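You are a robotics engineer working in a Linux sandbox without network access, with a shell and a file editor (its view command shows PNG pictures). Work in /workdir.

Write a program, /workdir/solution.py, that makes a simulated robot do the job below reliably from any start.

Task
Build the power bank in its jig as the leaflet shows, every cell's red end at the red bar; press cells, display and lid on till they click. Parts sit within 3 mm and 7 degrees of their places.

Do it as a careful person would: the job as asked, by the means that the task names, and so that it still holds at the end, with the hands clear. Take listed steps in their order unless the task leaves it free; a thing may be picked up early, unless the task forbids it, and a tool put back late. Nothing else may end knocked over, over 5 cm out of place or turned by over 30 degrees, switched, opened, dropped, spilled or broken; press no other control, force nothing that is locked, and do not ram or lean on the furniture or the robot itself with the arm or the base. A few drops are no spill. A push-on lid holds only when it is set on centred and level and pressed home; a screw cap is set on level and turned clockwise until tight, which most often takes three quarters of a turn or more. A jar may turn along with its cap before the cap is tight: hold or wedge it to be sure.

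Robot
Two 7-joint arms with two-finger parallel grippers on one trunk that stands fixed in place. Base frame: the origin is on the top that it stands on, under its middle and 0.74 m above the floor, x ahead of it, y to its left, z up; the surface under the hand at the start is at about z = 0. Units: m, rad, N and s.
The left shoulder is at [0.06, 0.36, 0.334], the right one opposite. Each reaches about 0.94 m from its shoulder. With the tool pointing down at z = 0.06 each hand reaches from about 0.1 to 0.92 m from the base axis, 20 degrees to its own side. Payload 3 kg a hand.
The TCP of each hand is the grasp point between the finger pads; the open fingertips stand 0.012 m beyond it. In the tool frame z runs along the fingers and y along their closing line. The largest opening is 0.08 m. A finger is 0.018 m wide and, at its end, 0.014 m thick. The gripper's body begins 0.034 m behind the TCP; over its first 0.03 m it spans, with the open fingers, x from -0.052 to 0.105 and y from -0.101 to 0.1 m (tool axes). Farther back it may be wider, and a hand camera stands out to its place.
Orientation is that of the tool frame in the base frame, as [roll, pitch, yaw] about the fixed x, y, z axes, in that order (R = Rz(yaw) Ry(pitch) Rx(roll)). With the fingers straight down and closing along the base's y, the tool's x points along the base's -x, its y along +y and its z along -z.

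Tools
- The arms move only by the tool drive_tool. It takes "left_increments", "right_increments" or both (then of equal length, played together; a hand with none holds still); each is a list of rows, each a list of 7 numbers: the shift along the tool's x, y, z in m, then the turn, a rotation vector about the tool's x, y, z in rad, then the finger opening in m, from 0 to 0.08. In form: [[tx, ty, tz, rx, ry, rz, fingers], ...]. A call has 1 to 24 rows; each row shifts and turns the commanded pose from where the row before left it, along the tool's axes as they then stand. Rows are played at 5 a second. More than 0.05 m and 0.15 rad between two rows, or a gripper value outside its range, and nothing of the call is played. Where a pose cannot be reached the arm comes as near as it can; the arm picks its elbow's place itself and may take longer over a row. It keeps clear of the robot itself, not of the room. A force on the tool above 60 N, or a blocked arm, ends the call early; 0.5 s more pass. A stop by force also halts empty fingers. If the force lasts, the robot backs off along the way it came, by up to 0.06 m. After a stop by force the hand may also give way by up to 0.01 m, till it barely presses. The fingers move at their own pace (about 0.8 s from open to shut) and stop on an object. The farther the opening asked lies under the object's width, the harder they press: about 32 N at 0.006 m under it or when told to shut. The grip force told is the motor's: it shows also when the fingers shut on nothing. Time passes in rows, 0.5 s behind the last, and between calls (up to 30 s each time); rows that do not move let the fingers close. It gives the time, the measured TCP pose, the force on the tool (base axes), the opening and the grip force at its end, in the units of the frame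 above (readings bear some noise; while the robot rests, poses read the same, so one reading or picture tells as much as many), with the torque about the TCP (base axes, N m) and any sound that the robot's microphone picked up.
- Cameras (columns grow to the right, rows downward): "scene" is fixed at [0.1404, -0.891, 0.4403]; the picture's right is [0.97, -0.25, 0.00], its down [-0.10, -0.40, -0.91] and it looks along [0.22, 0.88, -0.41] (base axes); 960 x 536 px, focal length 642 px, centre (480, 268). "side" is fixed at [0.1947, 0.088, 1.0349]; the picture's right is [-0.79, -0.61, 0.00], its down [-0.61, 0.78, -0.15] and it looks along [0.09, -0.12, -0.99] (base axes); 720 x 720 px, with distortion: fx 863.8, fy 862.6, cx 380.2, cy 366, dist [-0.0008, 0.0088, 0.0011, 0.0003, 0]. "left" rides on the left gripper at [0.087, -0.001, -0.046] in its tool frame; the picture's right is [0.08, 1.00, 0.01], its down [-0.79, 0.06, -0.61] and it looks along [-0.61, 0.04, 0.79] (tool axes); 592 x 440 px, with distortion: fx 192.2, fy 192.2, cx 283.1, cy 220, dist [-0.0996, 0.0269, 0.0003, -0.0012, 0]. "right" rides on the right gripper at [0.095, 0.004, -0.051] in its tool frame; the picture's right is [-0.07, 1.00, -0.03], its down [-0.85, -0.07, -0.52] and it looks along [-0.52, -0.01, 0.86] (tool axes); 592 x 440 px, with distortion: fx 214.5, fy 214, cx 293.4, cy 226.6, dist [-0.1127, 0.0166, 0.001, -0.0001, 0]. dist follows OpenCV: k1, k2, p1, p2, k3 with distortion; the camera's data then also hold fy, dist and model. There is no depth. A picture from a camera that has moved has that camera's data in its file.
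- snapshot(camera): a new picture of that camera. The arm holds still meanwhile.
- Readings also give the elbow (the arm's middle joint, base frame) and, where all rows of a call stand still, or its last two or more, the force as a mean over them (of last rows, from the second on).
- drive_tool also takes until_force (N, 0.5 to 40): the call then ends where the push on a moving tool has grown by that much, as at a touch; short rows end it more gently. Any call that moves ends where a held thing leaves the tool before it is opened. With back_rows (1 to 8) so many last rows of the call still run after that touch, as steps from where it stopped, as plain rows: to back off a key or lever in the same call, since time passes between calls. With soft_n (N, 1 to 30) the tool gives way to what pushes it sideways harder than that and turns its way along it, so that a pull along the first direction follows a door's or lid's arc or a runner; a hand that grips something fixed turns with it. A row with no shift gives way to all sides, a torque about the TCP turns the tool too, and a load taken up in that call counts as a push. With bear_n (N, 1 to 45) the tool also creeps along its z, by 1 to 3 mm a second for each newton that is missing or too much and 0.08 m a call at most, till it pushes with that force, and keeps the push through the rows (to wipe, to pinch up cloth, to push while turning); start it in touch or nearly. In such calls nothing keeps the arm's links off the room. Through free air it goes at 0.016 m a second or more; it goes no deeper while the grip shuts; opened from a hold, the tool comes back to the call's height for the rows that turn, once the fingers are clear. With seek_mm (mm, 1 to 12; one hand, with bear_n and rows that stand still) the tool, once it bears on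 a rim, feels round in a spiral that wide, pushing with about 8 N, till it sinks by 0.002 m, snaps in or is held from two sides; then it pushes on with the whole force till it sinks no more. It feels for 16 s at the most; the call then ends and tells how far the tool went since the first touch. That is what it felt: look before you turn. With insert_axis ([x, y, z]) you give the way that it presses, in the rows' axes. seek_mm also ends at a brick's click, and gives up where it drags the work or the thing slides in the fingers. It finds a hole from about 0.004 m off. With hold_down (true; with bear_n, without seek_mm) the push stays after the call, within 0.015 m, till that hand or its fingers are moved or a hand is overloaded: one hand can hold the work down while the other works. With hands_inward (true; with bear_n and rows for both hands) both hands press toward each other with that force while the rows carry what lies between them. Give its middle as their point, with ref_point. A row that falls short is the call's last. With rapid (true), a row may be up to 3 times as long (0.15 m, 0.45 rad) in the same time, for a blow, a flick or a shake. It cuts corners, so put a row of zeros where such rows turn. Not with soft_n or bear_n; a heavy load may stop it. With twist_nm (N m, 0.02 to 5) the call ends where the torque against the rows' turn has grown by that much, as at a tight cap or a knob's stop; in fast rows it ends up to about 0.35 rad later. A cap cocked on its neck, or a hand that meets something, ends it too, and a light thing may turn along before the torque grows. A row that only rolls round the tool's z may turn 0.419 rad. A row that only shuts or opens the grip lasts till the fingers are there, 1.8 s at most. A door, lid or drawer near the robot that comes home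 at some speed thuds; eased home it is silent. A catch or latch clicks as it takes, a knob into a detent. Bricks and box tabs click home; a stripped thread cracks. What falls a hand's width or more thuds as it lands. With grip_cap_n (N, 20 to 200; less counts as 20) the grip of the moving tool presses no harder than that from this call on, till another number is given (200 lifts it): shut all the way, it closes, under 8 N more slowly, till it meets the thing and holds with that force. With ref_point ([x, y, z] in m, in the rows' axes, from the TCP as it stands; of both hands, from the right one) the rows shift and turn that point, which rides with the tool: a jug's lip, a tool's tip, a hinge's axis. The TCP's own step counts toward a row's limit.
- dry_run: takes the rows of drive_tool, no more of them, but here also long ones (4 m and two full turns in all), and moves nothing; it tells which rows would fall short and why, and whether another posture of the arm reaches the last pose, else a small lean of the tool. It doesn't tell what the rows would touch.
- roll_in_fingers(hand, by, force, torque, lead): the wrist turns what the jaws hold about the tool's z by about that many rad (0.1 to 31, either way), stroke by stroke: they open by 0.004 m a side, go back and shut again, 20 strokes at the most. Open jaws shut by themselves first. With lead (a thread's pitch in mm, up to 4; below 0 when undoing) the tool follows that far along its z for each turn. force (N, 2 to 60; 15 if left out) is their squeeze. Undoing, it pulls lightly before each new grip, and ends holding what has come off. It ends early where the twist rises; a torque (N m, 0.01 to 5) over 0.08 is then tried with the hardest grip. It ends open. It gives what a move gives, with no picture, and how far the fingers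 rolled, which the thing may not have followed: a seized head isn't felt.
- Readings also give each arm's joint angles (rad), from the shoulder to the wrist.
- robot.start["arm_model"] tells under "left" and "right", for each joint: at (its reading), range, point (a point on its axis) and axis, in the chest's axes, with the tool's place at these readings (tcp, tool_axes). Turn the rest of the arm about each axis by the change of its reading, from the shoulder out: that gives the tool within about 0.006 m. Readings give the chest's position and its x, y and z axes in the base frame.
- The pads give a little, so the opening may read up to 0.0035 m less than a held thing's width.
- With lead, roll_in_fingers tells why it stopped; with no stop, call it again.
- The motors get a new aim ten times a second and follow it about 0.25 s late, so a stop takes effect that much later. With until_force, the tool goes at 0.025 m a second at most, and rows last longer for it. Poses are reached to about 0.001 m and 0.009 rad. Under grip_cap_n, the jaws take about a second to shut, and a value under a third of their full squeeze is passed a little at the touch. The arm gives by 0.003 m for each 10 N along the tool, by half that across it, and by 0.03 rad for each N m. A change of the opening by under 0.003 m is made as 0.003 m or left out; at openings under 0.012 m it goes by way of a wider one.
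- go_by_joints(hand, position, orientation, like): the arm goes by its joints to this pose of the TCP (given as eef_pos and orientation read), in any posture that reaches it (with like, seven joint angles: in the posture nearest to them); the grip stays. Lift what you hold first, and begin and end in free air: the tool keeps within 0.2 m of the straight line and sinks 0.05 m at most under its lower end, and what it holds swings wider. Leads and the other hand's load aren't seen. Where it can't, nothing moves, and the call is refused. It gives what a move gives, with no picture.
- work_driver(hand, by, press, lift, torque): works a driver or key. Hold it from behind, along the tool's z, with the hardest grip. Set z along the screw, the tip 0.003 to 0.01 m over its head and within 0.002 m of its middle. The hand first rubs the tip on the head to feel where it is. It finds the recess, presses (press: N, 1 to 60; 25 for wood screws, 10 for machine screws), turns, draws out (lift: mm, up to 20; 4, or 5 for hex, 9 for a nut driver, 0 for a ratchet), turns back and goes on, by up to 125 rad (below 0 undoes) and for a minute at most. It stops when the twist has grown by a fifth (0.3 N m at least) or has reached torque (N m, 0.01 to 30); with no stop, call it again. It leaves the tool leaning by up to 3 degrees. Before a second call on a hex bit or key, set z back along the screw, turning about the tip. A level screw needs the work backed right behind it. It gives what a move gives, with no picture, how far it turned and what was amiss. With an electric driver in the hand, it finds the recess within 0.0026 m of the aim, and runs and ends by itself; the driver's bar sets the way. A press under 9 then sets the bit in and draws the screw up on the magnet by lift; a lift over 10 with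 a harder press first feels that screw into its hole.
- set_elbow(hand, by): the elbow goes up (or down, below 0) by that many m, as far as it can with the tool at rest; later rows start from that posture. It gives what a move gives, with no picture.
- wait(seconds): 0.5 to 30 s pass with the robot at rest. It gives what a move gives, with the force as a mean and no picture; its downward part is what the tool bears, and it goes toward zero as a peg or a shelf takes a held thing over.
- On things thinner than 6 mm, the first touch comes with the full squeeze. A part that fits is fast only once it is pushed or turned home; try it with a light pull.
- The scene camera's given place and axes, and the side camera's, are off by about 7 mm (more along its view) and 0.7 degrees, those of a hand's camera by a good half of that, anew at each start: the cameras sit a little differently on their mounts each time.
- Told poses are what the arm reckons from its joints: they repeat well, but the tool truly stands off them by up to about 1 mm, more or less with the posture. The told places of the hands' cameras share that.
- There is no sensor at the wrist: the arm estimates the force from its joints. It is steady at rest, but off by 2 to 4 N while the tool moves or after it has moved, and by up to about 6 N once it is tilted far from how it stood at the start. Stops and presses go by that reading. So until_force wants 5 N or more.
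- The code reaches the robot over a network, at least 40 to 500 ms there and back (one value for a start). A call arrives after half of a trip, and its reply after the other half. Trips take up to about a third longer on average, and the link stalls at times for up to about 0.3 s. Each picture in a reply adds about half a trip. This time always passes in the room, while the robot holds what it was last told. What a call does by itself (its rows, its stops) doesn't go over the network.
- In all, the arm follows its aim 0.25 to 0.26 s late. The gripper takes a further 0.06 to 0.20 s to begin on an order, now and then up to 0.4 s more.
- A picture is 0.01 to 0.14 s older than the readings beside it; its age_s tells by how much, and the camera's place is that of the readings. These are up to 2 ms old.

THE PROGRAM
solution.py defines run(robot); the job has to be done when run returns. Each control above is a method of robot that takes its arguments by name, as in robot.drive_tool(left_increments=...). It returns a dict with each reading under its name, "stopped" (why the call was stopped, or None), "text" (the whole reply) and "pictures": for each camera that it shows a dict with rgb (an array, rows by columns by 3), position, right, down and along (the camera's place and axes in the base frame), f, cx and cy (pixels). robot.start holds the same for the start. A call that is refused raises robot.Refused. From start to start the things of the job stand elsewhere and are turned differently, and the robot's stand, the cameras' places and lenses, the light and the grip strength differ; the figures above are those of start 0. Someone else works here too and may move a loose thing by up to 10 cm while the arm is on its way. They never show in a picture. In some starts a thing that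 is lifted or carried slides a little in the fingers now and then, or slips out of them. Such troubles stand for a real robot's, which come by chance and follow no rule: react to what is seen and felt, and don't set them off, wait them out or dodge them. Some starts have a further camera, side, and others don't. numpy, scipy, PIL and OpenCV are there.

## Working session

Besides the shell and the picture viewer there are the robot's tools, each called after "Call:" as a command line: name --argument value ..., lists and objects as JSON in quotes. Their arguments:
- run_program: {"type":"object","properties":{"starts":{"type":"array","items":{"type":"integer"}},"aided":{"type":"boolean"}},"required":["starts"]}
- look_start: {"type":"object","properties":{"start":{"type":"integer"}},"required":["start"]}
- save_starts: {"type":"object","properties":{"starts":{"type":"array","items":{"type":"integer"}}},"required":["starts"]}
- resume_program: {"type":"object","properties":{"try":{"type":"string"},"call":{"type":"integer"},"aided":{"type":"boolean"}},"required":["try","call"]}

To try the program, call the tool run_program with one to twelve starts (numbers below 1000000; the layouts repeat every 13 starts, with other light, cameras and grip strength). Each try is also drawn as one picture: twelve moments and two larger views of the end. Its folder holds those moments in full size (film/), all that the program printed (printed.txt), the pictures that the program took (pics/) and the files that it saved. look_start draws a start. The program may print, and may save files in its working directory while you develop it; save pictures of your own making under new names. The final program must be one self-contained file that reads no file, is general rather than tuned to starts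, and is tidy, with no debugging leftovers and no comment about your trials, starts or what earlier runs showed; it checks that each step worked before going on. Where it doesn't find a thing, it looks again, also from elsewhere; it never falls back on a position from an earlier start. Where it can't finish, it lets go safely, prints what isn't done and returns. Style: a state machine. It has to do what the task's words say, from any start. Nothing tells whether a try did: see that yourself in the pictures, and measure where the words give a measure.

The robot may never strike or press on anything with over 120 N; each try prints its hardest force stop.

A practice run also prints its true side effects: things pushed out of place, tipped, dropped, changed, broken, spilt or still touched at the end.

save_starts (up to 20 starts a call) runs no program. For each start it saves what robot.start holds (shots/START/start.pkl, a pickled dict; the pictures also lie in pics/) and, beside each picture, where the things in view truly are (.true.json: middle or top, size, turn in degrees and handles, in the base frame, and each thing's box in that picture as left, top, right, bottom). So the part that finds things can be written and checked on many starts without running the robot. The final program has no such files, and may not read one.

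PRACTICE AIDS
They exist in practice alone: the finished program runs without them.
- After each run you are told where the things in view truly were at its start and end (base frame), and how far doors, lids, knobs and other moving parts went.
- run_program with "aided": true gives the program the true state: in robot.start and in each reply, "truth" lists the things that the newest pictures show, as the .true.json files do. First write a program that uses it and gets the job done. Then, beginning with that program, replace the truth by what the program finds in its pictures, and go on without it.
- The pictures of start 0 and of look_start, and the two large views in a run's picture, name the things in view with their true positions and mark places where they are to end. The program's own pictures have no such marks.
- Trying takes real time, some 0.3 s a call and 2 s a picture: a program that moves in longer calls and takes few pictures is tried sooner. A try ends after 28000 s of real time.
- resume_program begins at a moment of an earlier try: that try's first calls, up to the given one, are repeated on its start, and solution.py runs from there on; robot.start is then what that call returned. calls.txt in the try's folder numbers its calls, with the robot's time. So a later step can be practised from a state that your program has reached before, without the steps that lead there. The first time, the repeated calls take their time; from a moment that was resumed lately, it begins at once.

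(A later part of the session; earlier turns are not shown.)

```bash
cd /workdir && cat src/c_vision.py src/e_arm.py
```

```text
# ----------------------------------------------------------------------- cameras and edge fitting

MOUNT_DOUBT = np.r_[6.0, 6.0, 9.0, 0.015, 0.015, 0.015, np.full(7, 0.0007)]  # shift, turn, joint zeros
READING_DOUBT = np.r_[np.full(3, 0.06), np.full(3, 0.0002)]
EDGE_DOUBT = 0.6    # px
GAMMA = 1.6         # blur spreads light evenly, not pixel values
FAINT = 0.07        # weakest contrast that counts as an edge


def finger_boxes(gap):
    """Boxes that fill the two fingers, in tool axes."""
    pieces = ((9, 0, 15.2, -6.5, 12), (9, 6, 20, -14, -6.5), (9, 11, 26, -24, -14), (11, 11, 26.5, -36, -24))
    return np.array([np.sort([(-x, side * (gap / 2 + near), top), (x, side * (gap / 2 + far), end)], axis=0)
                     for x, near, far, top, end in pieces for side in (1, -1)])


PALM_BOX = np.array([[(-30.0, -104, -110), (30, 104, -32)]])


def crossed(points, eye, boxes):
    """Which of the lines of sight from the points to the eye pass through one of the boxes."""
    way = eye - points
    way = np.where(np.abs(way) < 1e-6, 1e-6, way)[:, None]
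    a, b = (boxes[:, 0] - points[:, None]) / way, (boxes[:, 1] - points[:, None]) / way
    enters, leaves = np.minimum(a, b).max(-1), np.maximum(a, b).min(-1)
    return ((enters < leaves) & (leaves > 0) & (enters < 1)).any(1)


class Rig:
    """An arm's joints and hand camera, with the measured errors of the camera's mount and the joints' zeros."""

    def __init__(self, model, chest):
        self.model, self.chest = model, chest
        self.camera = np.eye(4)     # in tool axes
        self.error = np.zeros(13)
        self.balance = np.ones(3, np.float32)
        self.green = np.zeros(3, np.float32)    # weights that tell how much greener than the bench top a colour is

    def joint_lines(self, joints):
        T, axes, points = self.chest, [], []
        for axis, point, turn in zip(self.model["axis"], self.model["point"], np.subtract(joints, self.model["at"])):
            axis, point = unit(np.array(axis)), 1000 * np.array(point)
            axes.append(T[:3, :3] @ axis)
            points.append(carry(T, point))
            T = T @ pose(point, axis * turn) @ pose(-point)
        return np.array(axes), np.array(points)

    def joint_effect(self, joints, at):
        """How a pose at this place shifts and turns with each joint."""
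        axes, points = self.joint_lines(joints)
        return np.c_[np.cross(axes, at - points), axes].T

    def true_pose(self, told, joints):
        return nudged(told, self.joint_effect(joints, told[:3, 3]) @ self.error[6:])


class View:
    """A picture from a hand camera."""

    def __init__(self, picture, rig, joints, gap):
        self.rig, self.joints, self.gap = rig, joints, gap
        self.raw = picture["rgb"]
        self.focus = np.array([picture["f"], picture.get("fy", picture["f"])])
        self.centre = np.array([picture["cx"], picture["cy"]]) - 0.5
        self.lens = np.array(picture.get("dist", np.zeros(5)), float)
        self.size = np.array(self.raw.shape[1::-1])
        axes = Rotation.from_matrix(np.c_[picture["right"], picture["down"], picture["along"]])
        self.told = pose(1000 * np.array(picture["position"]), axes.as_rotvec())
        self.effect = np.c_[np.kron(np.eye(2), self.told[:3, :3]), rig.joint_effect(joints, self.told[:3, 3])]
        self.develop()
        self.correct()

    def develop(self):
        self.rgb = cv2.GaussianBlur(self.raw * self.rig.balance, (0, 0), 0.6)

    def correct(self):
        self.pose = nudged(self.told, self.effect @ self.rig.error)
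        self.eye = self.pose[:3, 3]
        self.tool = self.rig.true_pose(self.told @ inverse(self.rig.camera), self.joints)

    def project(self, points):
        """Pixels of the points, and which of them lie in the picture."""
        local = (points - self.eye) @ self.pose[:3, :3]
        x, y = np.clip(np.moveaxis(local[..., :2] / np.maximum(local[..., 2:], 1), -1, 0), -4, 4)
        k1, k2, p1, p2, k3 = self.lens
        r = x * x + y * y
        bulge = 1 + r * (k1 + r * (k2 + r * k3))
        pixels = np.stack([x * bulge + 2 * p1 * x * y + p2 * (r + 2 * x * x),
                           y * bulge + 2 * p2 * x * y + p1 * (r + 2 * y * y)], -1) * self.focus + self.centre
        unfolded = (r < 4) & (1 + r * (3 * k1 + r * (5 * k2 + r * 7 * k3)) > 0.3)
        return pixels, (local[..., 2] > 20) & unfolded & ((pixels > 4) & (pixels < self.size - 5)).all(-1)

    def rays(self, pixels):
        """Lines of sight through the pixels, in the camera's axes."""
        matrix = np.array([[self.focus[0], 0, self.centre[0]], [0, self.focus[1], self.centre[1]], [0, 0, 1]])
        flat = cv2.undistortPointsIter(np.array(pixels, float).reshape(-1, 1, 2), matrix, self.lens,
                                       None, None, (3, 40, 1e-6)).reshape(-1, 2)
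        return unit(np.c_[flat, np.ones(len(flat))])

    def colours(self, pixels):
        return cv2.remap(self.rgb, pixels.astype(np.float32), None, cv2.INTER_CUBIC, borderMode=cv2.BORDER_REPLICATE)

    def behind_gripper(self, points, margin=1.5):
        to_tool = inverse(self.tool)
        boxes = np.r_[finger_boxes(self.gap), PALM_BOX] + margin * np.array([[-1], [1]])
        return crossed(carry(to_tool, points), carry(to_tool, self.eye), boxes)

    def covered(self, grid):
        """The same for a fine grid of places."""
        coarse = grid[::4, ::4]
        hidden = self.behind_gripper(coarse.reshape(-1, 3), 4).reshape(coarse.shape[:2])
        return np.kron(hidden, np.ones((4, 4), bool))[:grid.shape[0], :grid.shape[1]]


class Thing:
    def __init__(self, kind, at, scale):
        self.kind, self.pose, self.scale = kind, at, scale
        self.shape = SHAPES[kind]

    def place(self, points):
        return carry(self.pose, self.scale * np.asarray(points, float))

    def local(self, points):
        return carry(inverse(self.pose), points) / self.scale

    @property
    def middle(self):
        return self.place((self.shape.low + self.shape.high) / 2)

    @property
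    def radius(self):
        return self.scale * np.linalg.norm(self.shape.high - self.shape.low) / 2

    def corners(self, margin=0):
        return self.place(np.where(CORNERS, self.shape.high + margin, self.shape.low - margin))

    def at(self, other_pose):
        return Thing(self.kind, other_pose, self.scale)

    def distances(self, points):
        """How far each point lies outside the thing; below 0 inside it."""
        low, high = self.shape.solids.transpose(1, 2, 0)[..., None]
        local = np.ascontiguousarray(self.local(points).T)[:, None]
        beyond = np.maximum(low - local, local - high, order="C")
        return self.scale * (np.sqrt((np.maximum(beyond, 0) ** 2).sum(0)) + np.minimum(beyond.max(0), 0)).min(0)

    def hides(self, points, eye, margin):
        return crossed(self.local(points), self.local(eye), self.shape.solids + margin * np.array([[-1], [1]]))


def tints(rgb, rig):
    """How white, black, red, blue, green and yellow the colours are."""
    r, g, b = np.moveaxis(rgb, -1, 0)
    return np.stack([rgb.min(-1), -rgb.max(-1), r - 1.25 * g, 1.5 * (b - g), rgb @ rig.green, r - b])


def edges_in_view(thing, view, others):
    """The thing's edge points that nothing hides, their colours, their pixels and the way out across each."""
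    point, tangent, out, colour = thing.shape.seen_from(thing.local(view.eye))
    placed = thing.place(point)
    pixel, shows = view.project(placed)
    across = unit(view.project(thing.place(point + 0.1 * tangent))[0] - pixel)[:, ::-1] * (1, -1)
    across *= np.where(dot(across, view.project(thing.place(point + 0.1 * out))[0] - pixel) < 0, -1, 1)[:, None]
    if shows.any():
        shows &= ~view.behind_gripper(placed) & ~thing.hides(placed, view.eye, -0.35)
        for other in others:
            if other is not thing and np.linalg.norm(other.middle - thing.middle) < other.radius + thing.radius + 60:
                shows &= ~other.hides(placed, view.eye, 0.3)
    return point[shows], colour[shows], pixel[shows], across[shows]


class Edges:
    """A thing's edge points as a picture shows them, each looked for within reach px of where it should be."""

    def __init__(self, thing, view, reach, others=()):
        self.thing, self.view = thing, view
        self.point, self.colour, pixel, across = edges_in_view(thing, view, others)
        self.count, self.contrast, self.plane = len(pixel), np.zeros(0), np.zeros((0, 3))
        if self.count:
            along = across[:, ::-1] * (-1, 1)
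            offset = self.search(pixel, along, across, reach + 2 * thing.shape.glints)
            pixel = pixel + (offset - thing.shape.glints * np.median(offset).clip(-1.5, 3))[:, None] * across
            plane = np.cross(view.rays(pixel), view.rays(pixel + along))
            self.plane = plane / (dot(plane, view.rays(pixel + across)) + 1e-12)[:, None]

    def search(self, pixel, along, across, reach):
        """Offsets of the edges: the face's colour picks each one, and the step in colour there pins it down."""
        offsets = np.arange(-round(2 * reach) - 6, round(2 * reach) + 7) / 2
        line = pixel[:, None] + offsets[:, None] * across[:, None]
        rgb = sum(self.view.colours(line + aside * along[:, None]) for aside in (-0.7, 0, 0.7)) / 3
        each = np.arange(self.count)
        tint = tints(rgb, self.view.rig)[self.colour, each]
        drop = (tint[:, :-6] + tint[:, 1:-5] - tint[:, 5:-1] - tint[:, 6:])[:, 3:-3] / 2
        best = np.argmax(drop * np.exp(-0.5 * (offsets[6:-6] / reach) ** 2), 1) + 6
        inside, outside = rgb[each, best - 3], rgb[each, best + 3]
        self.contrast = drop[each, best - 6] / (np.maximum(inside, outside).max(-1) + 25)
        rgb = np.maximum(rgb, 0) ** GAMMA
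        change = rgb[each, best - 3] - rgb[each, best + 3]
        change = change + 2 * change.mean(-1, keepdims=True)
        slope = np.pad(dot(rgb[:, :-2] - rgb[:, 2:], change[:, None]), ((0, 0), (1, 1)))
        best = best + np.argmax(slope[each[:, None], best[:, None] + np.arange(-2, 3)], 1) - 2
        before, peak, after = (slope[each, best + k] for k in (-1, 0, 1))
        self.contrast[(before > peak) | (after > peak)] = 0
        return offsets[best] + np.clip(0.25 * (after - before) / np.maximum(2 * peak - before - after, 1e-6), -0.5, 0.5)

    def errors(self):
        """For each point: how many px it lies off its edge, how that grows with its place, and the place."""
        placed = self.thing.place(self.point)
        sight = placed - self.view.eye
        distance = np.linalg.norm(sight, axis=1, keepdims=True)
        gradient = self.plane @ self.view.pose[:3, :3].T / distance
        return dot(gradient, sight), gradient, placed

    def weights(self, error, tolerance):
        trust = np.clip((self.contrast - FAINT / 2) / (3 * FAINT), 0, 1)
        return trust / (1 + (error / tolerance) ** 2) ** 2 / EDGE_DOUBT ** 2

    def agree(self, tolerance=0.8):
        return (np.abs(self.errors()[0]) < tolerance) & (self.contrast > FAINT)


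def sensitivity(gradient, placed, pivot):
    return np.c_[gradient, np.cross(placed - pivot, gradient)]


def stiffness(shift, turn, axes=np.eye(3)):
    """How firmly a pose is believed, from the doubt in its shifts along and turns about the given axes."""
    frame = np.kron(np.eye(2), axes)
    return frame @ np.diag(1 / np.r_[shift, turn] ** 2.0) @ frame.T


def agreement(thing, views, others=()):
    """The share of the thing's visible edge points that the pictures bear out, and how many there are."""
    found = np.concatenate([Edges(thing, view, 2, others).agree() for view in views])
    return found.sum() / (len(found) + 2), len(found)


def slide(thing, views, steps, others=()):
    """Nudges the thing by that one of the steps at which its edges show best."""
    total = np.zeros(len(steps))
    for view in views:
        point, colour, pixel, across = edges_in_view(thing, view, others)
        placed = thing.place(point)
        moves = [np.broadcast_to(way, placed.shape) for way in (X, Y, Z)]
        moves += [np.cross(way, placed - thing.pose[:3, 3]) for way in (X, Y, Z)]
        effect = np.stack([view.project(placed + 0.01 * move)[0] - pixel for move in moves], 1) / 0.01
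        at = np.float32(pixel[:, None]) + np.float32(steps) @ np.float32(effect)
        images = tints(view.rgb, view.rig)
        for own in np.unique(colour):
            inside, outside = (cv2.remap(images[own], at[colour == own] + np.float32(side * across[colour == own, None]),
                                         None, cv2.INTER_LINEAR, borderMode=cv2.BORDER_REPLICATE) for side in (-1, 1))
            total += np.tanh((inside - outside) / 40).sum(0)
    thing.pose = nudged(thing.pose, steps[np.argmax(total - 1e-3 * np.abs(steps).sum(1))])


def lattice(*spans):
    """Every combination of evenly spread values; each span is (largest value, count to each side)."""
    return np.array(list(itertools.product(*(np.linspace(-most, most, 2 * count + 1) for most, count in spans))))


def fit(thing, views, belief, expected=None, others=(), reaches=(5, 3, 1.5, 1.5)):
    """Moves the thing till its edges lie on the pictures'. Returns how firmly they hold it there."""
    expected = thing.pose if expected is None else expected
    for reach in reaches:
        found = [Edges(thing, view, reach, others) for view in views]
        for tolerance in (reach, 0.6 * reach, 0.4 * reach):
            firmness, pull = belief.copy(), belief @ difference(thing.pose, expected)
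            for edges in found:
                error, gradient, placed = edges.errors()
                rows = sensitivity(gradient, placed, thing.pose[:3, 3])
                weighted = rows.T * edges.weights(error, tolerance) / max(1, reach / 1.5) ** 2 / (1 + edges.count / 60)
                firmness += weighted @ rows
                pull += weighted @ error
            thing.pose = nudged(thing.pose, -np.linalg.solve(firmness, pull))
    return firmness


def calibrate_by_edges(things, views, rigs, reaches=(3, 2, 1.5, 1.5)):
    """Refines the rigs' errors, the things' poses and their common scale together. The first thing lies level."""
    first = 13 * len(rigs) + 1
    size = first + 6 * len(things)
    doubt = np.r_[np.tile(MOUNT_DOUBT, len(rigs)), 0.02, np.tile([3, 3, 3, 0.03, 0.03, 0.03], len(things))]
    tilt = slice(first + 3, first + 5)
    doubt[tilt] = 3e-4
    for reach in reaches:
        firmness, pull = np.diag(1 / doubt ** 2), np.zeros(size)
        pull[tilt] = np.cross(Z, things[0].pose[:3, 2])[:2] / doubt[tilt] ** 2
        pull[:first - 1] = np.concatenate([rig.error / MOUNT_DOUBT ** 2 for rig in rigs])
        for view in views:
            joint = np.diag(np.r_[np.zeros(size), 1 / READING_DOUBT ** 2, 0])
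            for index, thing in enumerate(things):
                edges = Edges(thing, view, reach, things)
                error, gradient, placed = edges.errors()
                camera = -sensitivity(gradient, placed, view.eye)
                rows = np.c_[camera @ view.effect, dot(gradient, placed - thing.pose[:3, 3]) / thing.scale,
                             sensitivity(gradient, placed, thing.pose[:3, 3]), camera, error]
                slots = np.r_[13 * rigs.index(view.rig) + np.arange(13), first - 1,
                              first + 6 * index + np.arange(6), size + np.arange(7)]
                joint[np.ix_(slots, slots)] += rows.T * edges.weights(error, 0.4 * reach) @ rows
            own = slice(size, size + 6)
            joint -= joint[:, own] @ np.linalg.solve(joint[own, own], joint[own])
            firmness += joint[:size, :size]
            pull += joint[:size, -1]
        step = -np.linalg.solve(firmness, pull)
        for index, rig in enumerate(rigs):
            rig.error = rig.error + step[13 * index:13 * index + 13]
        for thing, own_step in zip(things, step[first:].reshape(-1, 6)):
            thing.pose, thing.scale = nudged(thing.pose, own_step), thing.scale + step[first - 1]
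        for view in views:
            view.correct()


def plan_view(view, height, grain, radius):
    """The picture as seen from straight above, on the level at this height: image, what is seen, places."""
    steps = np.arange(-radius, radius, grain, dtype=np.float32)
    places = np.dstack([*np.meshgrid(view.eye[0] + steps, view.eye[1] - steps), np.full((len(steps),) * 2, height)])
    pixels, seen = view.project(places)
    return view.colours(pixels), seen & ~view.covered(places), places


def landmarks(view):
    """Lines of sight, in the camera's axes, to distinct spots of a picture, and their descriptions."""
    grain = 0.8 * view.eye[2] / view.focus[0]
    image, seen, places = plan_view(view, 0, grain, 1.5 * view.eye[2])
    grey = image.mean(-1)
    grey = np.clip(grey * 220 / np.percentile(grey[seen], 99), 0, 255).astype(np.uint8)
    spots, looks = cv2.SIFT_create(900, contrastThreshold=0.02).detectAndCompute(
        grey, cv2.erode(seen.astype(np.uint8), np.ones((9, 9))))
    small = [i for i, spot in enumerate(spots) if spot.size < 10]
    if len(small) < 3:
        return None
    at = np.array([spots[i].pt for i in small]) - 0.25
    found = places[0, 0] + grain * np.c_[at[:, 0], -at[:, 1], np.zeros(len(at))]
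    return unit((found - view.eye) @ view.pose[:3, :3]), looks[small]


def meeting(eyes, rays):
    """Where pairs of lines of sight come nearest, how far along each that is, and by what angle they miss."""
    base, normal = eyes[1] - eyes[0], np.cross(rays[0], rays[1])
    lengths = np.array([dot(np.cross(base, ray), normal) for ray in rays[::-1]]) / (dot(normal, normal) + 1e-12)
    miss = dot(base, unit(normal)) / (np.hypot(*lengths) + 1e-6)
    return (eyes + lengths[..., None] * rays).mean(0), lengths, miss


def calibrate_by_landmarks(views, rigs):
    """Finds the rigs' errors from spots that show in two pictures. Returns the spots' places."""
    marks = [landmarks(view) for view in views]
    owners, sights = [], []
    for i, j in itertools.combinations([i for i, mark in enumerate(marks) if mark], 2):
        if 50 < np.linalg.norm(views[i].eye - views[j].eye) < 300:
            for best, second in cv2.BFMatcher().knnMatch(marks[i][1], marks[j][1], k=2):
                if best.distance < min(0.75 * second.distance, 220):
                    owners.append((i, j))
                    sights.append((marks[i][0][best.queryIdx], marks[j][0][best.trainIdx]))
    owners, sights = np.array(owners, int).reshape(-1, 2).T, np.array(sights).reshape(-1, 2, 3).transpose(1, 0, 2)

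    def meet(errors):
        poses = np.array([nudged(view.told, view.effect @ errors.reshape(-1, 13)[rigs.index(view.rig)])
                          for view in views])[owners]
        return meeting(poses[..., :3, 3], np.einsum("knij,knj->kni", poses[..., :3, :3], sights))

    errors, doubt = np.concatenate([rig.error for rig in rigs]), np.tile(MOUNT_DOUBT, len(rigs))
    for tolerance in np.geomspace(0.03, 0.0015, 12):
        places, lengths, miss = meet(errors)
        sound = (lengths.min(0) > 100) & (lengths.max(0) < 600) & (places[:, 2] > -40)
        rows = np.array([(meet(errors + 1e-3 * step)[2] - miss) * 1e3 for step in np.diag(doubt)]).T
        weighted = rows.T * sound / (1 + (miss / tolerance) ** 2) ** 2 / (3 * tolerance) ** 2
        errors = errors - doubt * np.linalg.solve(weighted @ rows + np.eye(len(doubt)), weighted @ miss + errors / doubt)
    for rig, error in zip(rigs, errors.reshape(-1, 13)):
        rig.error = error
    for view in views:
        view.correct()
    places, _, miss = meet(errors)
    return places[sound & (np.abs(miss) < 0.002)]


def balance_colours(rig, views):
    """Takes the palest things that a camera has seen for white, and the commonest green for the bench top's."""
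    own = [view for view in views if view.rig is rig]
    rgb = np.concatenate([cv2.resize(view.raw, (74, 55), interpolation=cv2.INTER_AREA).reshape(-1, 3) for view in own])
    rgb = rgb[rgb.max(1) < 245]
    white = rgb[rgb.min(1) >= np.percentile(rgb.min(1), 90)].mean(0)
    rig.balance = (180 / white).astype(np.float32)
    rgb = rgb * rig.balance
    r, g, b = np.median(rgb[colour_maps(rgb[None])[TOP][0] > 0.5], axis=0)
    rig.green = np.float32([-2.4, (2.4 * r + 1.4 * b) / g, -1.4])
    for view in own:
        view.develop()


# ------------------------------------------------------------------------------------------ the arms

DOWN = pose(turn=np.pi * Y)     # fingers down, camera toward the robot
TIP = 12.0                      # from the TCP to the fingertips
WIDEST = 80.0
WRIST_MIDDLE, WRIST_RANGE = 0.785, 2.86
WRIST_BACK, WRIST_ASIDE = 207.0, 88.0
PLAIN_POSTURE = [0, 0, 0, 2.4, 0, 0.8, 0]
TOUCH = 6.0                     # N


def tool_pose(at, yaw=0.0, pitch=0.0):
    return pose(at, yaw * Z) @ DOWN @ pose(turn=pitch * Y)


def backed(tool, by):
    return tool @ pose(-by * Z)


class Setback(Exception):
    """Something didn't go as planned; the step is taken up again from a fresh look."""


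class Arm:
    def __init__(self, robot, name):
        start = robot.start
        chest = pose(1000 * np.array(start["chest position"]))
        chest[:3, :3] = np.array(start["chest axes"]).T
        self.robot, self.name, self.rig = robot, name, Rig(start["arm_model"][name], chest)
        self.clicked = False
        self.read(start)
        self.aim, self.opening = self.told, min(self.gap, WIDEST)
        self.shoulder = self.rig.joint_lines(self.joints)[1][1]
        self.side = np.sign(self.shoulder[1])
        self.looks = 0
        self.view(start["pictures"][name])

    def read(self, reply):
        def reading(key):
            return np.array(reply[f"{self.name}_{key}"], float)

        self.told = pose(1000 * reading("eef_pos"), Rotation.from_euler("xyz", reading("orientation")).as_rotvec())
        self.joints, self.force, self.gap = reading("joint angles"), reading("wrist_force"), 1000 * reading("finger_gap")
        self.stopped, self.text = reply.get("stopped"), reply.get("text", "")
        self.clicked |= any(sound in str(reply.get("heard")) for sound in ("snap", "click"))

    @property
    def pose(self):
        return self.rig.true_pose(self.told, self.joints)

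    @property
    def twisted(self):
        return np.abs(self.joints[[0, 2]]).max() > 1.6

    def untwist(self):
        """Brings the elbow back to the top, with the tool where it is."""
        self.read(self.robot.go_by_joints(hand=self.name, position=(self.told[:3, 3] / 1000).tolist(), like=PLAIN_POSTURE,
                                          orientation=Rotation.from_matrix(self.told[:3, :3]).as_euler("xyz").tolist()))
        self.aim = self.told

    def view(self, picture):
        """The camera's place is told more finely than the tool's, so the offset between the two is averaged."""
        view = View(picture, self.rig, self.joints, self.gap)
        self.looks += 1
        self.rig.camera = nudged(self.rig.camera, difference(inverse(self.told) @ view.told, self.rig.camera) / self.looks)
        return view

    def look(self):
        return self.view(self.robot.snapshot(camera=self.name)["pictures"][self.name])

    def eye_at(self, place, yaw, pitch, distance=0):
        """The tool pose from which the camera faces a place at this distance."""
        camera = tool_pose((0, 0, 0), yaw, pitch) @ self.rig.camera
        return tool_pose(place - carry(camera, distance * Z), yaw, pitch)

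    def easy_yaw(self, at):
        """The yaw at which the wrist is in the middle of its range."""
        return heading(at - self.shoulder) - self.side * WRIST_MIDDLE

    def coordinates(self, tool):
        """A tool pose as place, lean and the yaw to which the wrist has to be wound."""
        lean = turn_between(-Z, tool[:3, 2])
        easy = self.easy_yaw(tool[:3, 3])
        return np.r_[tool[:3, 3], lean, easy + wrapped(heading(-(pose(turn=-lean) @ tool)[:3, 0]) - easy)]

    def span(self, tool):
        """How far the wrist is from the shoulder with the elbow at the top."""
        x, y, z = (backed(tool, WRIST_BACK)[:3, 3] - self.shoulder) @ tool[:3, :3]
        return np.hypot(np.hypot(x, y) - WRIST_ASIDE, z)

    def strain(self, tool):
        """How awkward a pose is for the arm; over 1 it is out of the question."""
        wound = abs(self.coordinates(tool)[6] - self.easy_yaw(tool[:3, 3])) / (WRIST_RANGE - 0.25)
        return max(wound, abs(self.span(tool) - 445) / 260, (50 - self.side * tool[1, 3]) / 320) ** 3

    def between(self, start, stops, stride, turn=0.14):
        """Poses that lead from start through the stops, at most stride and turn apart."""
        poses = []
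        for a, b in itertools.pairwise(map(self.coordinates, [start, *stops])):
            way = b - a
            count = max(np.linalg.norm(way[:3]) / stride, (np.linalg.norm(way[3:6]) + abs(way[6])) / turn)
            for at in np.linspace(a, b, int(np.ceil(count - 1e-6)) + 1)[1:]:
                poses.append(pose(at[:3], at[3:6]) @ tool_pose((0, 0, 0), at[6]))
        return poses

    def rows(self, poses):
        """The rows that lead through the poses, rounded as the robot rounds them, and where they end."""
        rows, aim = [], self.aim
        for target in poses:
            row = np.r_[difference(inverse(aim) @ target, np.eye(4)), self.opening]
            rows.append((row / (1000, 1000, 1000, 1, 1, 1, 1000)).round(4).tolist())
            aim = aim @ pose(1000 * np.array(rows[-1][:3]), rows[-1][3:6])
        return {f"{self.name}_increments": rows}, aim

    def reaches(self, *stops):
        poses = self.between(self.aim, stops, 900, 2.0) or [self.aim]
        return not any("fall short" in key for key in self.robot.dry_run(**self.rows(poses[:24])[0]))

    def feel(self, *stops, stride=45, opening=None, rest=0, **options):
        """Drives through the stops and rests for so many rows. Returns why it was stopped, if it was."""
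        if opening is not None:
            self.opening = float(np.clip(opening, 0, WIDEST))
        poses = self.between(self.aim, stops, stride)
        poses += [stops[-1] if stops else self.aim] * max(rest, not poses)
        for first in range(0, len(poses), 24):
            rows, self.aim = self.rows(poses[first:first + 24])
            self.read(self.robot.drive_tool(**rows, **options))
            if "on the row's line" in self.text:
                way = unit(poses[-1][:3, 3] - poses[0][:3, 3])
                self.aim = pose(way * dot(way, difference(self.pose, self.aim)[:3])) @ self.aim
            elif self.stopped or "bear_n" in options:
                self.aim = self.pose
            if self.stopped:
                break
        return self.stopped

    def drive(self, *stops, **options):
        if self.feel(*stops, **options):
            raise Setback(f"the {self.name} arm was stopped: {self.stopped}")

    def home_in(self, target, points, tolerance, tries=4):
        """Comes down on a pose till these points of the tool are within tolerance of their places, seen from above.

        The arm leaves out tiny steps, so each try starts with a hop.
        """
        for attempt in range(tries):
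            self.drive(nudged(target, np.array([0, 0, 5, 0, 0, 0.025])), raised(target, 2.5), target, rest=1)
            off = np.linalg.norm((carry(self.pose, points) - carry(target, points))[:, :2], axis=1).max()
            self.aim = nudged(self.aim, difference(self.pose, target) * (1 if off > 0.8 else 0.5))
            if off < tolerance:
                return
        if off > 2:
            raise Setback(f"the {self.name} arm doesn't get to its place")
```

```bash
cd /workdir && cat mk.sh dev/hook.py dev/ed.py dev/lab.py dev/L.sh dev/sum.py dev/t18.py; ls runs | tr '\n' ' '
```

```text
#!/bin/bash
# ./mk.sh [until] [resume state file]   -> dev solution;   ./mk.sh final -> clean solution
cd /workdir
if [ "$1" = final ]; then cat src/*.py > solution.py; else cat src/*.py dev/hook.py > solution.py; echo "UNTIL=${1:-99}; RESUME='$2'" >> solution.py; [ -n "$3" ] && cat $3 >> solution.py; fi
python -c "exec(open('solution.py').read())" && wc -l solution.py


# ======================================================================= DEV ONLY
import time, pickle, os, copy, traceback
np.set_printoptions(precision=2, suppress=True, linewidth=220)
_LOG=None; _T0=time.time()
_print=print
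def log(*a): _print(*a,file=_LOG,flush=True)
def print(*a):
    if not a[0].startswith('Setback'): _print(' '.join(a)[:40])
def show(T): return np.r_[T[:3,3],Rotation.from_matrix(T[:3,:3]).as_euler('xyz',degrees=True)]
def dshow(a,b):
    d=difference(inverse(b)@a,np.eye(4)); return np.r_[d[:3],np.degrees(d[3:])]
class Proxy:
    def __init__(s,r): s.r=r; s.start=r.start; s.Refused=r.Refused; s.n=0; s.truth=None; s.t={}
    def __getattr__(s,name):
        def call(**k):
            t=time.time(); s.n+=1; r=getattr(s.r,name)(**k); s.t[name]=s.t.get(name,0)+time.time()-t
            if r.get('truth'): s.truth=r['truth']
            if name=='drive_tool':
                extra=[l for l in r['text'].split('\n') if not l.startswith(('left_','right_','chest','clock','left joints','right joints'))]
                extra=[l for l in extra if 'as much as was asked' not in l and not l.startswith('stops so far')]
                if extra: log(f'    [{s.n}]',' / '.join(extra)[:400])
            if name=='go_by_joints': log(f'    [{s.n}] untwist')
            if name=='dry_run':
                bad=[f'{k}: {v}' for k,v in r.items() if 'fall short' in k]
                if bad and s.t.setdefault('bad',0)<60: s.t['bad']+=1; log(f'    [{s.n}] dry',bad[0][:200])
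            return r
        return call
def _wrap(cls,name,after):
    f=getattr(cls,name)
    def g(self,*a,**k): return after(f,self,*a,**k)
    g.__name__=name; setattr(cls,name,g)
def _thing(t): return (t.kind,t.pose.copy(),t.scale)
def _look(f,arm):
    r=arm.robot.snapshot(camera=arm.name); p=r['pictures'][arm.name]; v=arm.view(p); v.n=arm.robot.n; j=_JOB; _LAST[:]=_LAST[-3:]+[v]
    q={k:x for k,x in p.items() if k!='rgb'}; q['png']=cv2.imencode('.png',p['rgb'])[1]
    pickle.dump(dict(pic=q,hand=arm.name,q=arm.joints,gap=arm.gap,n=v.n,state=_STATE,kind=j.part.kind if j.part else None,step=len(STEPS)-len(j.steps),hold=j.hold,truth=r.get('truth'),
        rig=(arm.rig.error,arm.rig.camera,arm.rig.balance),things=[_thing(t) for t in j.bench.parts],part=j.part and _thing(j.part)),_VIEWS); _VIEWS.flush()
    if j.hold is not None and r.get('truth'):
        t=j.part.at(v.tool@j.hold); c=[x for x in r['truth'] if KIND.get(x['name'])==t.kind]
        if c:
            x=min(c,key=lambda x:np.linalg.norm(1000*np.array(x['centre'])-t.middle)); d=1000*np.array(x['centre'])-t.middle
            if np.abs(d).max()>1.6 or (x['tilt']>1 and t.kind!='cell'): log(f'    [{v.n}] TRUTH off',d@v.tool[:3,:3],'tilt',x['tilt'])
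    return v
KIND={'power bank shell':'shell','red contact bar':'red bar','black contact bar':'black bar','power bank board':'board','port plate':'port plate','cell strap':'strap','lamp reflector':'reflector','power button':'button','round cell':'cell','charge display':'display','power bank lid':'lid'}
_wrap(Arm,'look',_look)
def _feel(f,arm,*stops,**k):
    r=f(arm,*stops,**k)
    if 'until_force' in k or 'bear_n' in k or (_STATE=='press' and k.get('stride',9)<2):
        log(f'    [{arm.robot.n}] {"seek" if "bear_n" in k else "feel"}',difference(arm.pose,raised(_JOB.seated_tool,_JOB.move.drop) if _STATE=='insert' else stops[-1])[:3],f'z {arm.pose[2,3]:.2f} F',arm.force,f'gap {arm.gap:.2f}')
    return r
_wrap(Arm,'feel',_feel)
def _home(f,arm,T,*a,**k):
    n=arm.robot.n; f(arm,T,*a,**k); log('    home',arm.robot.n-n,difference(arm.pose,T)*(1,1,1,1e3,1e3,1e3))
_wrap(Arm,'home_in',_home)
def _sight(f,j,part,views,*a,**k):
    p=part.pose; r=f(j,part,views,*a,**k); log('    sight',[v.n for v in views],dshow(part.pose,p),np.array([agreement(part,[v],j.bench.parts)[0] for v in views]),f'foot {part.corners()[:,2].min()-j.bench.level:.2f}'); return r
_wrap(Job,'sight',_sight)
def _refit(f,j,views,*a,**k):
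    B=[t for t in j.bench.built if t.kind in('shell','board')]; P=[t.pose for t in B]; r=f(j,views,*a,**k)
    if B: log('    base',[v.n for v in views],*[x for t,p in zip(B,P) for x in (dshow(t.pose,p)[[0,1,5]],round(agreement(t,views,j.bench.parts)[0],2))])
_wrap(Job,'refit_assembly',_refit)
def _inseat(f,j,part):
    r=f(j,part)
    if _STATE=='check': log('    verdict',r,np.array(j.off_seat(part)),'felt',j.felt_home,f'share {agreement(part,_LAST[-2:],j.bench.parts)[0]:.2f}')
    return r
_wrap(Job,'in_seat',_inseat); _LAST=[]
def _save(job):
    b=job.bench
    pickle.dump(dict(level=b.level,scale=b.scale,jig=_thing(b.jig),fixtures=[_thing(t) for t in b.fixtures],loose=[_thing(t) for t in b.loose],built=[_thing(t) for t in b.built],left=len(job.steps),arm=job.arms.index(job.arm),
        arms=[({k:v for k,v in vars(a).items() if k not in('robot','rig')},vars(a.rig)) for a in job.arms],n=job.robot.n,top=b.plan.maps[TOP].astype(np.float16)),open(f'state{job.robot.n}.pkl','wb'))
def _load(robot,path):
    d=pickle.load(open(path,'rb')); arms=iter(d['arms']); init=Arm.__init__
    def fake(a,robot,name):
        av,rv=next(arms); vars(a).update(av); a.robot=robot; a.rig=Rig(None,None); vars(a.rig).update(rv)
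    Arm.__init__=fake; job=Job(robot); Arm.__init__=init; b=job.bench
    b.level,b.scale,b.jig=d['level'],d['scale'],Thing(*d['jig'])
    for k in('fixtures','loose','built'): setattr(b,k,[Thing(*t) for t in d[k]])
    b.plan=Plan([],b.level+10); b.plan.maps[TOP]=d['top'].astype(np.float32)
    job.steps=STEPS[len(STEPS)-d['left']:]; job.arm=job.arms[d['arm']]; robot.n=d['n']
    return job
def run(robot):
    global _LOG,_VIEWS,_JOB,_STATE
    _LOG=open('log.txt','w'); _VIEWS=open('views.pkl','wb'); robot=Proxy(robot)
    job=_JOB=Job(robot) if not RESUME else _load(robot,RESUME)
    pickle.dump({a.name:(a.rig.model,a.rig.chest) for a in job.arms},open('rigs.pkl','wb'))
    def state(f,j):
        global _STATE
        _STATE=f.__name__
        if _STATE=='next_step' and j.bench.jig:
            _save(j); log(f'== step {len(STEPS)-len(j.steps)} {j.steps[0].kind if j.steps else ""} call {robot.n} t {time.time()-_T0:.0f}')
            if len(STEPS)-len(j.steps)>=UNTIL: return None
        h=j.hold
        try: r=f(j)
        except (Setback,robot.Refused) as e: log(f'  !! {_STATE} [{robot.n}]',e); raise
        if _STATE=='survey':
            log(f'  scale {j.bench.scale:.4f} level {j.bench.level:.2f}','missing',[k for k in KIT if j.bench.missing(k)],[(t.kind,t.pose[:2,3].round()) for t in j.bench.fixtures[3:]],show(j.bench.jig.pose))
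        elif _STATE=='approach' and j.move: log('  approach',j.arm.name,f'grip {j.move.grip.width:.0f} at {j.move.grip.at[0]:.0f} cost {j.move.cost:.1f} drop {j.move.drop:.1f}',j.move.pick[:3,3].round(),j.arm.coordinates(j.move.pick)[[3,4,6]],j.arm.coordinates(j.move.place)[[3,4,6]])
        elif _STATE=='grasp' and j.hold is not None: log('  grasp',f'gap-width {j.arm.gap-j.part.scale*j.move.grip.width:.2f} hold',show(DOWN@j.hold))
        elif h is not None and j.hold is not None and h is not j.hold: log(' ',_STATE,'hold change',difference(j.hold,h)*(1,1,1,57.3,57.3,57.3))
        elif _STATE not in('next_step','insert','press','check','start'): log(' ',_STATE,'->',r and r.__name__)
        return r
    names=[n for n in list(vars(Job))]; names=names[names.index('start'):]
    for n in names:
        if not n.startswith('_'): _wrap(Job,n,state)
    if RESUME: job.start=job.next_step
    try: job.run()
    except Exception: log(traceback.format_exc()); raise
    finally: log('END left',len(job.steps),'calls',robot.n,f't {time.time()-_T0:.0f}',{k:round(v) for k,v in robot.t.items()})
import re
def sub(f,a,b):
    f='/workdir/'+f; s=open(f).read(); assert s.count(a)==1,(f,a,s.count(a)); open(f,'w').write(s.replace(a,b))
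def between(f,a,b,new):
    """replace from marker a up to (not including) marker b"""
    f='/workdir/'+f; s=open(f).read(); assert s.count(a)==1,(f,a,s.count(a)); i=s.index(a); j=s.index(b,i+1) if b else len(s); open(f,'w').write(s[:i]+new+s[j:])
A,B,C,D,E,F,G='src/a_head.py src/b_shapes.py src/c_vision.py src/d_find.py src/e_arm.py src/f_bench.py src/g_job.py'.split(); H='dev/hook.py'
import glob, pickle, sys, time, os
from vlib import sheet, up, load
for _f in sorted(glob.glob('/workdir/src/*.py')): exec(compile(open(_f).read(),_f,'exec'))
np.set_printoptions(precision=2, suppress=True, linewidth=200)
def mkviews(S,model):
    rigs={h:Rig(model[h],pose((0,0,334))) for h in ('left','right')}
    V=[]
    for s in S:
        v=View(s,rigs[s['hand']],s['q'],1000*s['gap']); v.rig.camera=inverse(pose(1000*np.array(s['p']),Rotation.from_euler('xyz',s['rpy']).as_rotvec()))@v.told; v.correct(); v.tag=s['tag']; v.truth=s.get('truth'); V.append(v)
    return V,rigs
def overlay(t,v,others=(),n=400,reach=2,pad=8):
    e=Edges(t,v,reach,others)
    if not e.count: return np.zeros((n,n,3),np.uint8)
    uv=v.project(t.place(e.point))[0]; c=(uv.min(0)+uv.max(0))/2; r=np.ptp(uv,axis=0).max()/2+pad; k=n/(2*r)
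    im=cv2.warpAffine(v.raw,np.array([[k,0,n/2-k*c[0]],[0,k,n/2-k*c[1]]]),(n,n),flags=cv2.INTER_CUBIC)
    im=np.clip(im*(230/max(np.percentile(im,99.5),1)),0,255).astype(np.uint8)
    for p,ok in zip(uv,e.agree()): cv2.circle(im,tuple(np.round(16*((p-c)*k+n/2)).astype(int)),20,(0,255,255) if ok else (255,0,255),-1,cv2.LINE_AA,4)
    return im
def show(T): return np.r_[T[:3,3],Rotation.from_matrix(T[:3,:3]).as_euler('xyz',degrees=True)]
def flat(x,y,z,yaw): return pose((x,y,z),(0,0,np.radians(yaw)))
KIND={'power bank shell':'shell','red contact bar':'red bar','black contact bar':'black bar','power bank board':'board','port plate':'port plate','cell strap':'strap','lamp reflector':'reflector','power button':'button','round cell':'cell','charge display':'display','power bank lid':'lid'}
def truth_things(truth):
    sc=[t for t in truth if t['name'] in('power bank shell','power bank lid')][0]['size'][0]*1000/186.8; out=[]
    for t in truth:
        if t['name'] in KIND:
            th=Thing(KIND[t['name']],flat(*(1000*np.array(t['centre'])),t['yaw']),sc); th.pose[:3,3]-=th.middle-th.pose[:3,3]; th.tilt=t['tilt']; out.append(th)
    return out
def surveyed(run):
    S=load(run); V,rigs=mkviews(S,S[0]['arm_model'])
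    for r in rigs.values(): balance_colours(r,V)
    f=f'/workdir/runs/{run}/cal.pkl'
    if not os.path.exists(f):
        P=calibrate_by_landmarks(V,list(rigs.values())); pickle.dump((P,[r.error for r in rigs.values()]),open(f,'wb'))
    P,E=pickle.load(open(f,'rb'))
    for r,e in zip(rigs.values(),E): r.error=e
    for v in V: v.correct()
    return V,rigs,P,truth_things(max((v.truth for v in V),key=lambda tr:sum(t['name'] in KIND for t in tr)))
LAY=[0,1,2,3,5,6,7,8,9,10,11,12]
def runviews(run):
    """views of a dev run, keyed by call number; rigs hold the last calibration"""
    d=glob.glob(f'/workdir/runs/{run}*')[0]; R=pickle.load(open(d+'/rigs.pkl','rb')); rigs={h:Rig(*R[h]) for h in R}; S=[]
    with open(d+'/views.pkl','rb') as f:
        while True:
            try: S.append(pickle.load(f))
            except Exception: break
    for s in S: r=rigs[s['hand']]; r.error,r.camera,r.balance=s['rig']
    class L(dict):
        def __missing__(self,n):
            s=self.S[n]; p=dict(s['pic']); p['rgb']=cv2.imdecode(p['png'],1); v=self[n]=View(p,rigs[s['hand']],s['q'],s['gap']); v.s=s; v.n=n
            v.things=[Thing(*t) for t in s['things']]; v.part=s['part'] and next((t for t in v.things if t.kind==s['part'][0] and np.allclose(t.pose,s['part'][1])),Thing(*s['part']))
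            return v
    V=L(); V.S={s['n']:s for s in S}
    for r in rigs.values():
        b=r.balance; own=[V[s['n']] for s in [s for s in S if rigs[s['hand']] is r][:15]]
        if own: balance_colours(r,own)
    return V,rigs
class FakeRobot:
    def __init__(s,k): s.start=pickle.load(open(f'/workdir/shots/{k}/start.pkl','rb'))
def offline_bench(k):
    arms=[Arm(FakeRobot(k),n) for n in('right','left')]; b=Bench(arms); f=f'/workdir/runs/005_start{k}/bench.pkl'
    if not os.path.exists(f):
        V,rigs,P,T=surveyed(f'005_start{k}'); plan=Plan(V,6); b.find_fixtures(plan); b.find_jig(plan); calibrate_by_edges([b.jig],V,list(rigs.values())); b.measure(); b.find_parts(plan)
        t=lambda t:(t.kind,t.pose,t.scale); pickle.dump((t(b.jig),[t(x) for x in b.fixtures],[t(x) for x in b.loose]),open(f,'wb'))
    j,F,L=pickle.load(open(f,'rb')); b.jig=Thing(*j); b.measure(); b.fixtures=[Thing(*x) for x in F]; b.loose=[Thing(*x) for x in L]
    for x in b.loose: x.pose=levelled(x)
    return b,arms
def crop(v,p,mm,n=420,pts=()):
    p=np.array(p,float); c=v.project(p)[0]; r=v.focus[0]*mm/np.linalg.norm(v.eye-p); kk=n/(2*r)
    im=cv2.warpAffine(v.raw,np.array([[kk,0,n/2-kk*c[0]],[0,kk,n/2-kk*c[1]]]),(n,n),flags=cv2.INTER_CUBIC)
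    im=np.clip(im*(240/max(1,np.percentile(im,99))),0,255).astype(np.uint8)
    for q in pts: cv2.circle(im,tuple(np.round((v.project(q)[0]-c)*kk+n/2).astype(int)),1,(255,0,0),-1)
    return im
def moved(run,a=0,b=1e9,least=3):
    V,_=runviews(run); last={}
    for n,s in V.S.items():
        for x in s['truth'] or []:
            c=np.array(x['centre'])*1000; L=last.setdefault(x['name'],[])
            if not any(np.linalg.norm(c-o)<least for o in (L if 'cell' in x['name'] and 'strap' not in x['name'] or 'mat' in x['name'] else L[-1:])):
                L.append(c)
                if a<=n<=b and (x['name'] in KIND or 'mat' in x['name'] or 'jig' in x['name']): print(n,s['state'],x['name'],c.astype(int),x['tilt'],x['yaw'])
def raws(run,ns,cols=3,k=1):
    V,_=runviews(run); sheet([cv2.resize(V[n].raw,None,fx=k,fy=k,interpolation=cv2.INTER_AREA) for n in ns],cols,labels=ns)
def survey_views(run):
    V,rigs=runviews(run); ns=[n for n,s in V.S.items() if s['state']=='survey']; S=V.S[max(ns)]
    late=next(s for n,s in V.S.items() if n>max(ns)); jig=Thing(*late['things'][0]); level=jig.pose[2,3]-8*jig.scale
    T=[]
    for n in ns[:30]:
        for x in V.S[n]['truth'] or []:
            c=1000*np.array(x['centre'])
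            if x['name'] in KIND and not any(k==KIND[x['name']] and np.linalg.norm(c-o)<12 for k,o,_ in T): T.append((KIND[x['name']],c,x['yaw']))
    return [V[n] for n in ns[:30]],jig,level,T
def planim(p,im=None):
    im=np.clip(p.rgb*1.3,0,255) if im is None else np.dstack([im*255]*3)
    return im.astype(np.uint8)[::-1,::-1]
#!/bin/bash
# L.sh run 'from-regex' nlines
sed -n "/$2/,\$p" /workdir/runs/$1/log.txt | grep -v " dry " | sed -e 's/; the commanded pose is now the measured one//' -e 's/  */ /g' -e 's/\[ /[/g' | cut -c1-${4:-150} | head -${3:-40}
import sys,glob,re,collections
for d in sorted(glob.glob(f'/workdir/runs/{sys.argv[1]}*'),key=lambda d:int(d.split('start')[-1])):
    try: L=open(d+'/log.txt').read().split('\n')
    except Exception: continue
    step='survey'; ev=collections.OrderedDict(); 
    for l in L:
        if l.startswith('== step'): step=' '.join(l.split()[2:4])
        m=re.match(r'  !! (\w+) \[(\d+)\] (.*)',l)
        k=None
        if m: k=m[1]+':'+('SLIP' if 'left the tool' in l else m[3].replace('the ','')[:38])
        elif 'bring hold' in l: k='bring'
        elif 'make_room ->' in l: k='room'
        elif 'search ->' in l: k='search'
        elif 'Traceback' in l: k='CRASH'
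        if k: ev.setdefault(step,collections.Counter())[k]+=1
    print(d.split('/')[-1],re.search(r"missing (\[.*?\])",'\n'.join(L))[1] if any('missing' in l for l in L) else '',[l for l in L if l][-1][:32])
    for s,c in ev.items():
        if dict(c)!={'bring':1}: print('    ',s,'|',', '.join(k+(f' x{n}' if n>1 else '') for k,n in c.items()))
exec(open('lab.py').read())
class A:
    def __init__(s,y): s.shoulder=np.array([60,y,334.])
def bench_of(r):
    W,jig,level,T=survey_views(r); b=Bench([A(-360),A(360)]); b.plan=Plan(W,6); b.find_fixtures(b.plan); b.jig=jig; b.measure(); return b,W,T
def test(r):
    b,W,T=bench_of(r); b.find_parts(b.plan); out=[]
    for k,c,yaw in T:
        m=[t for t in b.loose if t.kind==k and np.linalg.norm(t.middle-c)<12]
        if not m: out.append(f'MISS {k} {c[:2]}')
        elif np.linalg.norm(m[0].middle-c)>2.5: out.append(f'off {k} {(m[0].middle-c).round()}')
    for t in b.loose:
        if not any(t.kind==k and np.linalg.norm(t.middle-c)<12 for k,c,_ in T): out.append(f'FALSE {t.kind} {t.middle.round()}')
    sh={}
    for t in b.loose: sh[t.kind]=min(sh.get(t.kind,1),agreement(t,nearest_views(W,t.middle),b.parts)[0])
    return r[1:3]+'_'+r.split('start')[1],out,{k:round(float(v),2) for k,v in sh.items() if v<0.58}
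if __name__=='__main__':
    import multiprocessing as mp; cv2.setNumThreads(1)
    runs=[d.split('/')[-1] for d in sorted(glob.glob('/workdir/runs/'+sys.argv[1]))]
    with mp.Pool(2) as P:
        for x in P.imap(test,runs): print(*x,flush=True)
002_start4 003_start4 004_start4 005_start0 005_start1 005_start10 005_start11 005_start12 005_start2 005_start3 005_start5 005_start6 005_start7 005_start8 005_start9 007_start4 008_start4 009_start4 010_start4 011_start4 012_start0 012_start4 012_start5 013_start0 013_start11 013_start12 013_start4 013_start5 013_start8 014_start6 015_start6 016_start6 017_start13 017_start14 017_start15 017_start16 017_start17 017_start18 017_start19 017_start20 017_start21 017_start22 017_start23 018_start26 018_start27 018_start28 018_start29 018_start30 018_start31 018_start32 018_start33 018_start34 018_start35 018_start37 018_start38 
```

```bash
cd /workdir && python dev/sum.py 018
```

```text
018_start26 [] END left 7 calls 1106 t 1618 {'d
     0 shell | room, bring x2
     7 cell | bring, press:cell doesn't click home
     9 cell | approach:cell isn't where it was, search x2, bring x55, press:cell doesn't click home, check:cell isn't where it was, room, insert:cell doesn't go in x10
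018_start27 ['cell'] END left 6 calls 1076 t 1298 {'d
     4 port | bring:SLIP, search, bring
     5 cell | bring:SLIP
     9 cell | approach:cell isn't where it was x2, search x2, bring
     10 cell | approach:cell isn't where it was, search x2, room, approach:right hand has no clear way, search:right arm was stopped: stopped in row , search:no cell is in sight x8
018_start28 [] END left 0 calls 798 t 1189 {'dr
     7 cell | bring, press:cell doesn't click home
     10 cell | room, bring x2
     12 display | approach:right arm was stopped: stopped in row , bring
     15 lid | room, bring x2
018_start29 [] END left 1 calls 1294 t 2313 {'d
     10 cell | approach:cell isn't where it was, search, bring
     12 display | bring, press:display doesn't click home
     15 lid | bring x7, press:lid doesn't click home x10, press:right arm was stopped: stopped in row 
018_start30 [] END left 15 calls 273 t 578 {'dr
     1 red | bring x7, insert:red bar doesn't go in, bring:SLIP, check:red bar sits askew, approach:red bar isn't where it was, search, make_room:no hand gets at red bar x8
018_start31 ['port plate'] END left 0 calls 989 t 1599 {'dr
     4 port | search, bring
     9 cell | approach:left hand has no clear way, bring
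     10 cell | bring x17, insert:cell doesn't go in x3
     15 lid | approach:lid isn't where it was, search, bring
018_start32 ['cell'] END left 2 calls 1240 t 1574 {'d
     10 cell | search, bring
     12 display | approach:left hand has no clear way, bring
     14 button | make_room:no hand gets at button x11
018_start33 [] END left 8 calls 509 t 1376 {'dr
     7 cell | bring x6, insert:cell doesn't go in, press:cell doesn't click home
     8 cell | bring, press:cell doesn't click home, check:cell sits askew, make_room:no hand gets at cell x9
018_start34 [] END left 4 calls 968 t 1234 {'dr
     7 cell | approach:cell isn't where it was, search, bring
     12 display | approach:display isn't where it was, search x4, room, grasp:fingers met something beside lid, search:no display is in sight x5, make_room:no hand gets at display x3
018_start35 [] END left 0 calls 854 t 1312 {'dr
     0 shell | bring x4, insert:SLIP
     12 display | room, bring x3, press:display doesn't click home x2, press:right arm was stopped: stopped in row 
     13 reflector | room, bring x2
018_start37 ['cell'] END left 10 calls 1004 t 1280 {'
     5 cell | search x4, room x2, bring:SLIP, bring x2
     6 cell | search:no cell is in sight x11
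018_start38 ['cell'] END left 15 calls 204 t 411 {'dr
     1 red | bring:SLIP, check:red bar isn't where it was, search, make_room:no hand gets at red bar x9
```

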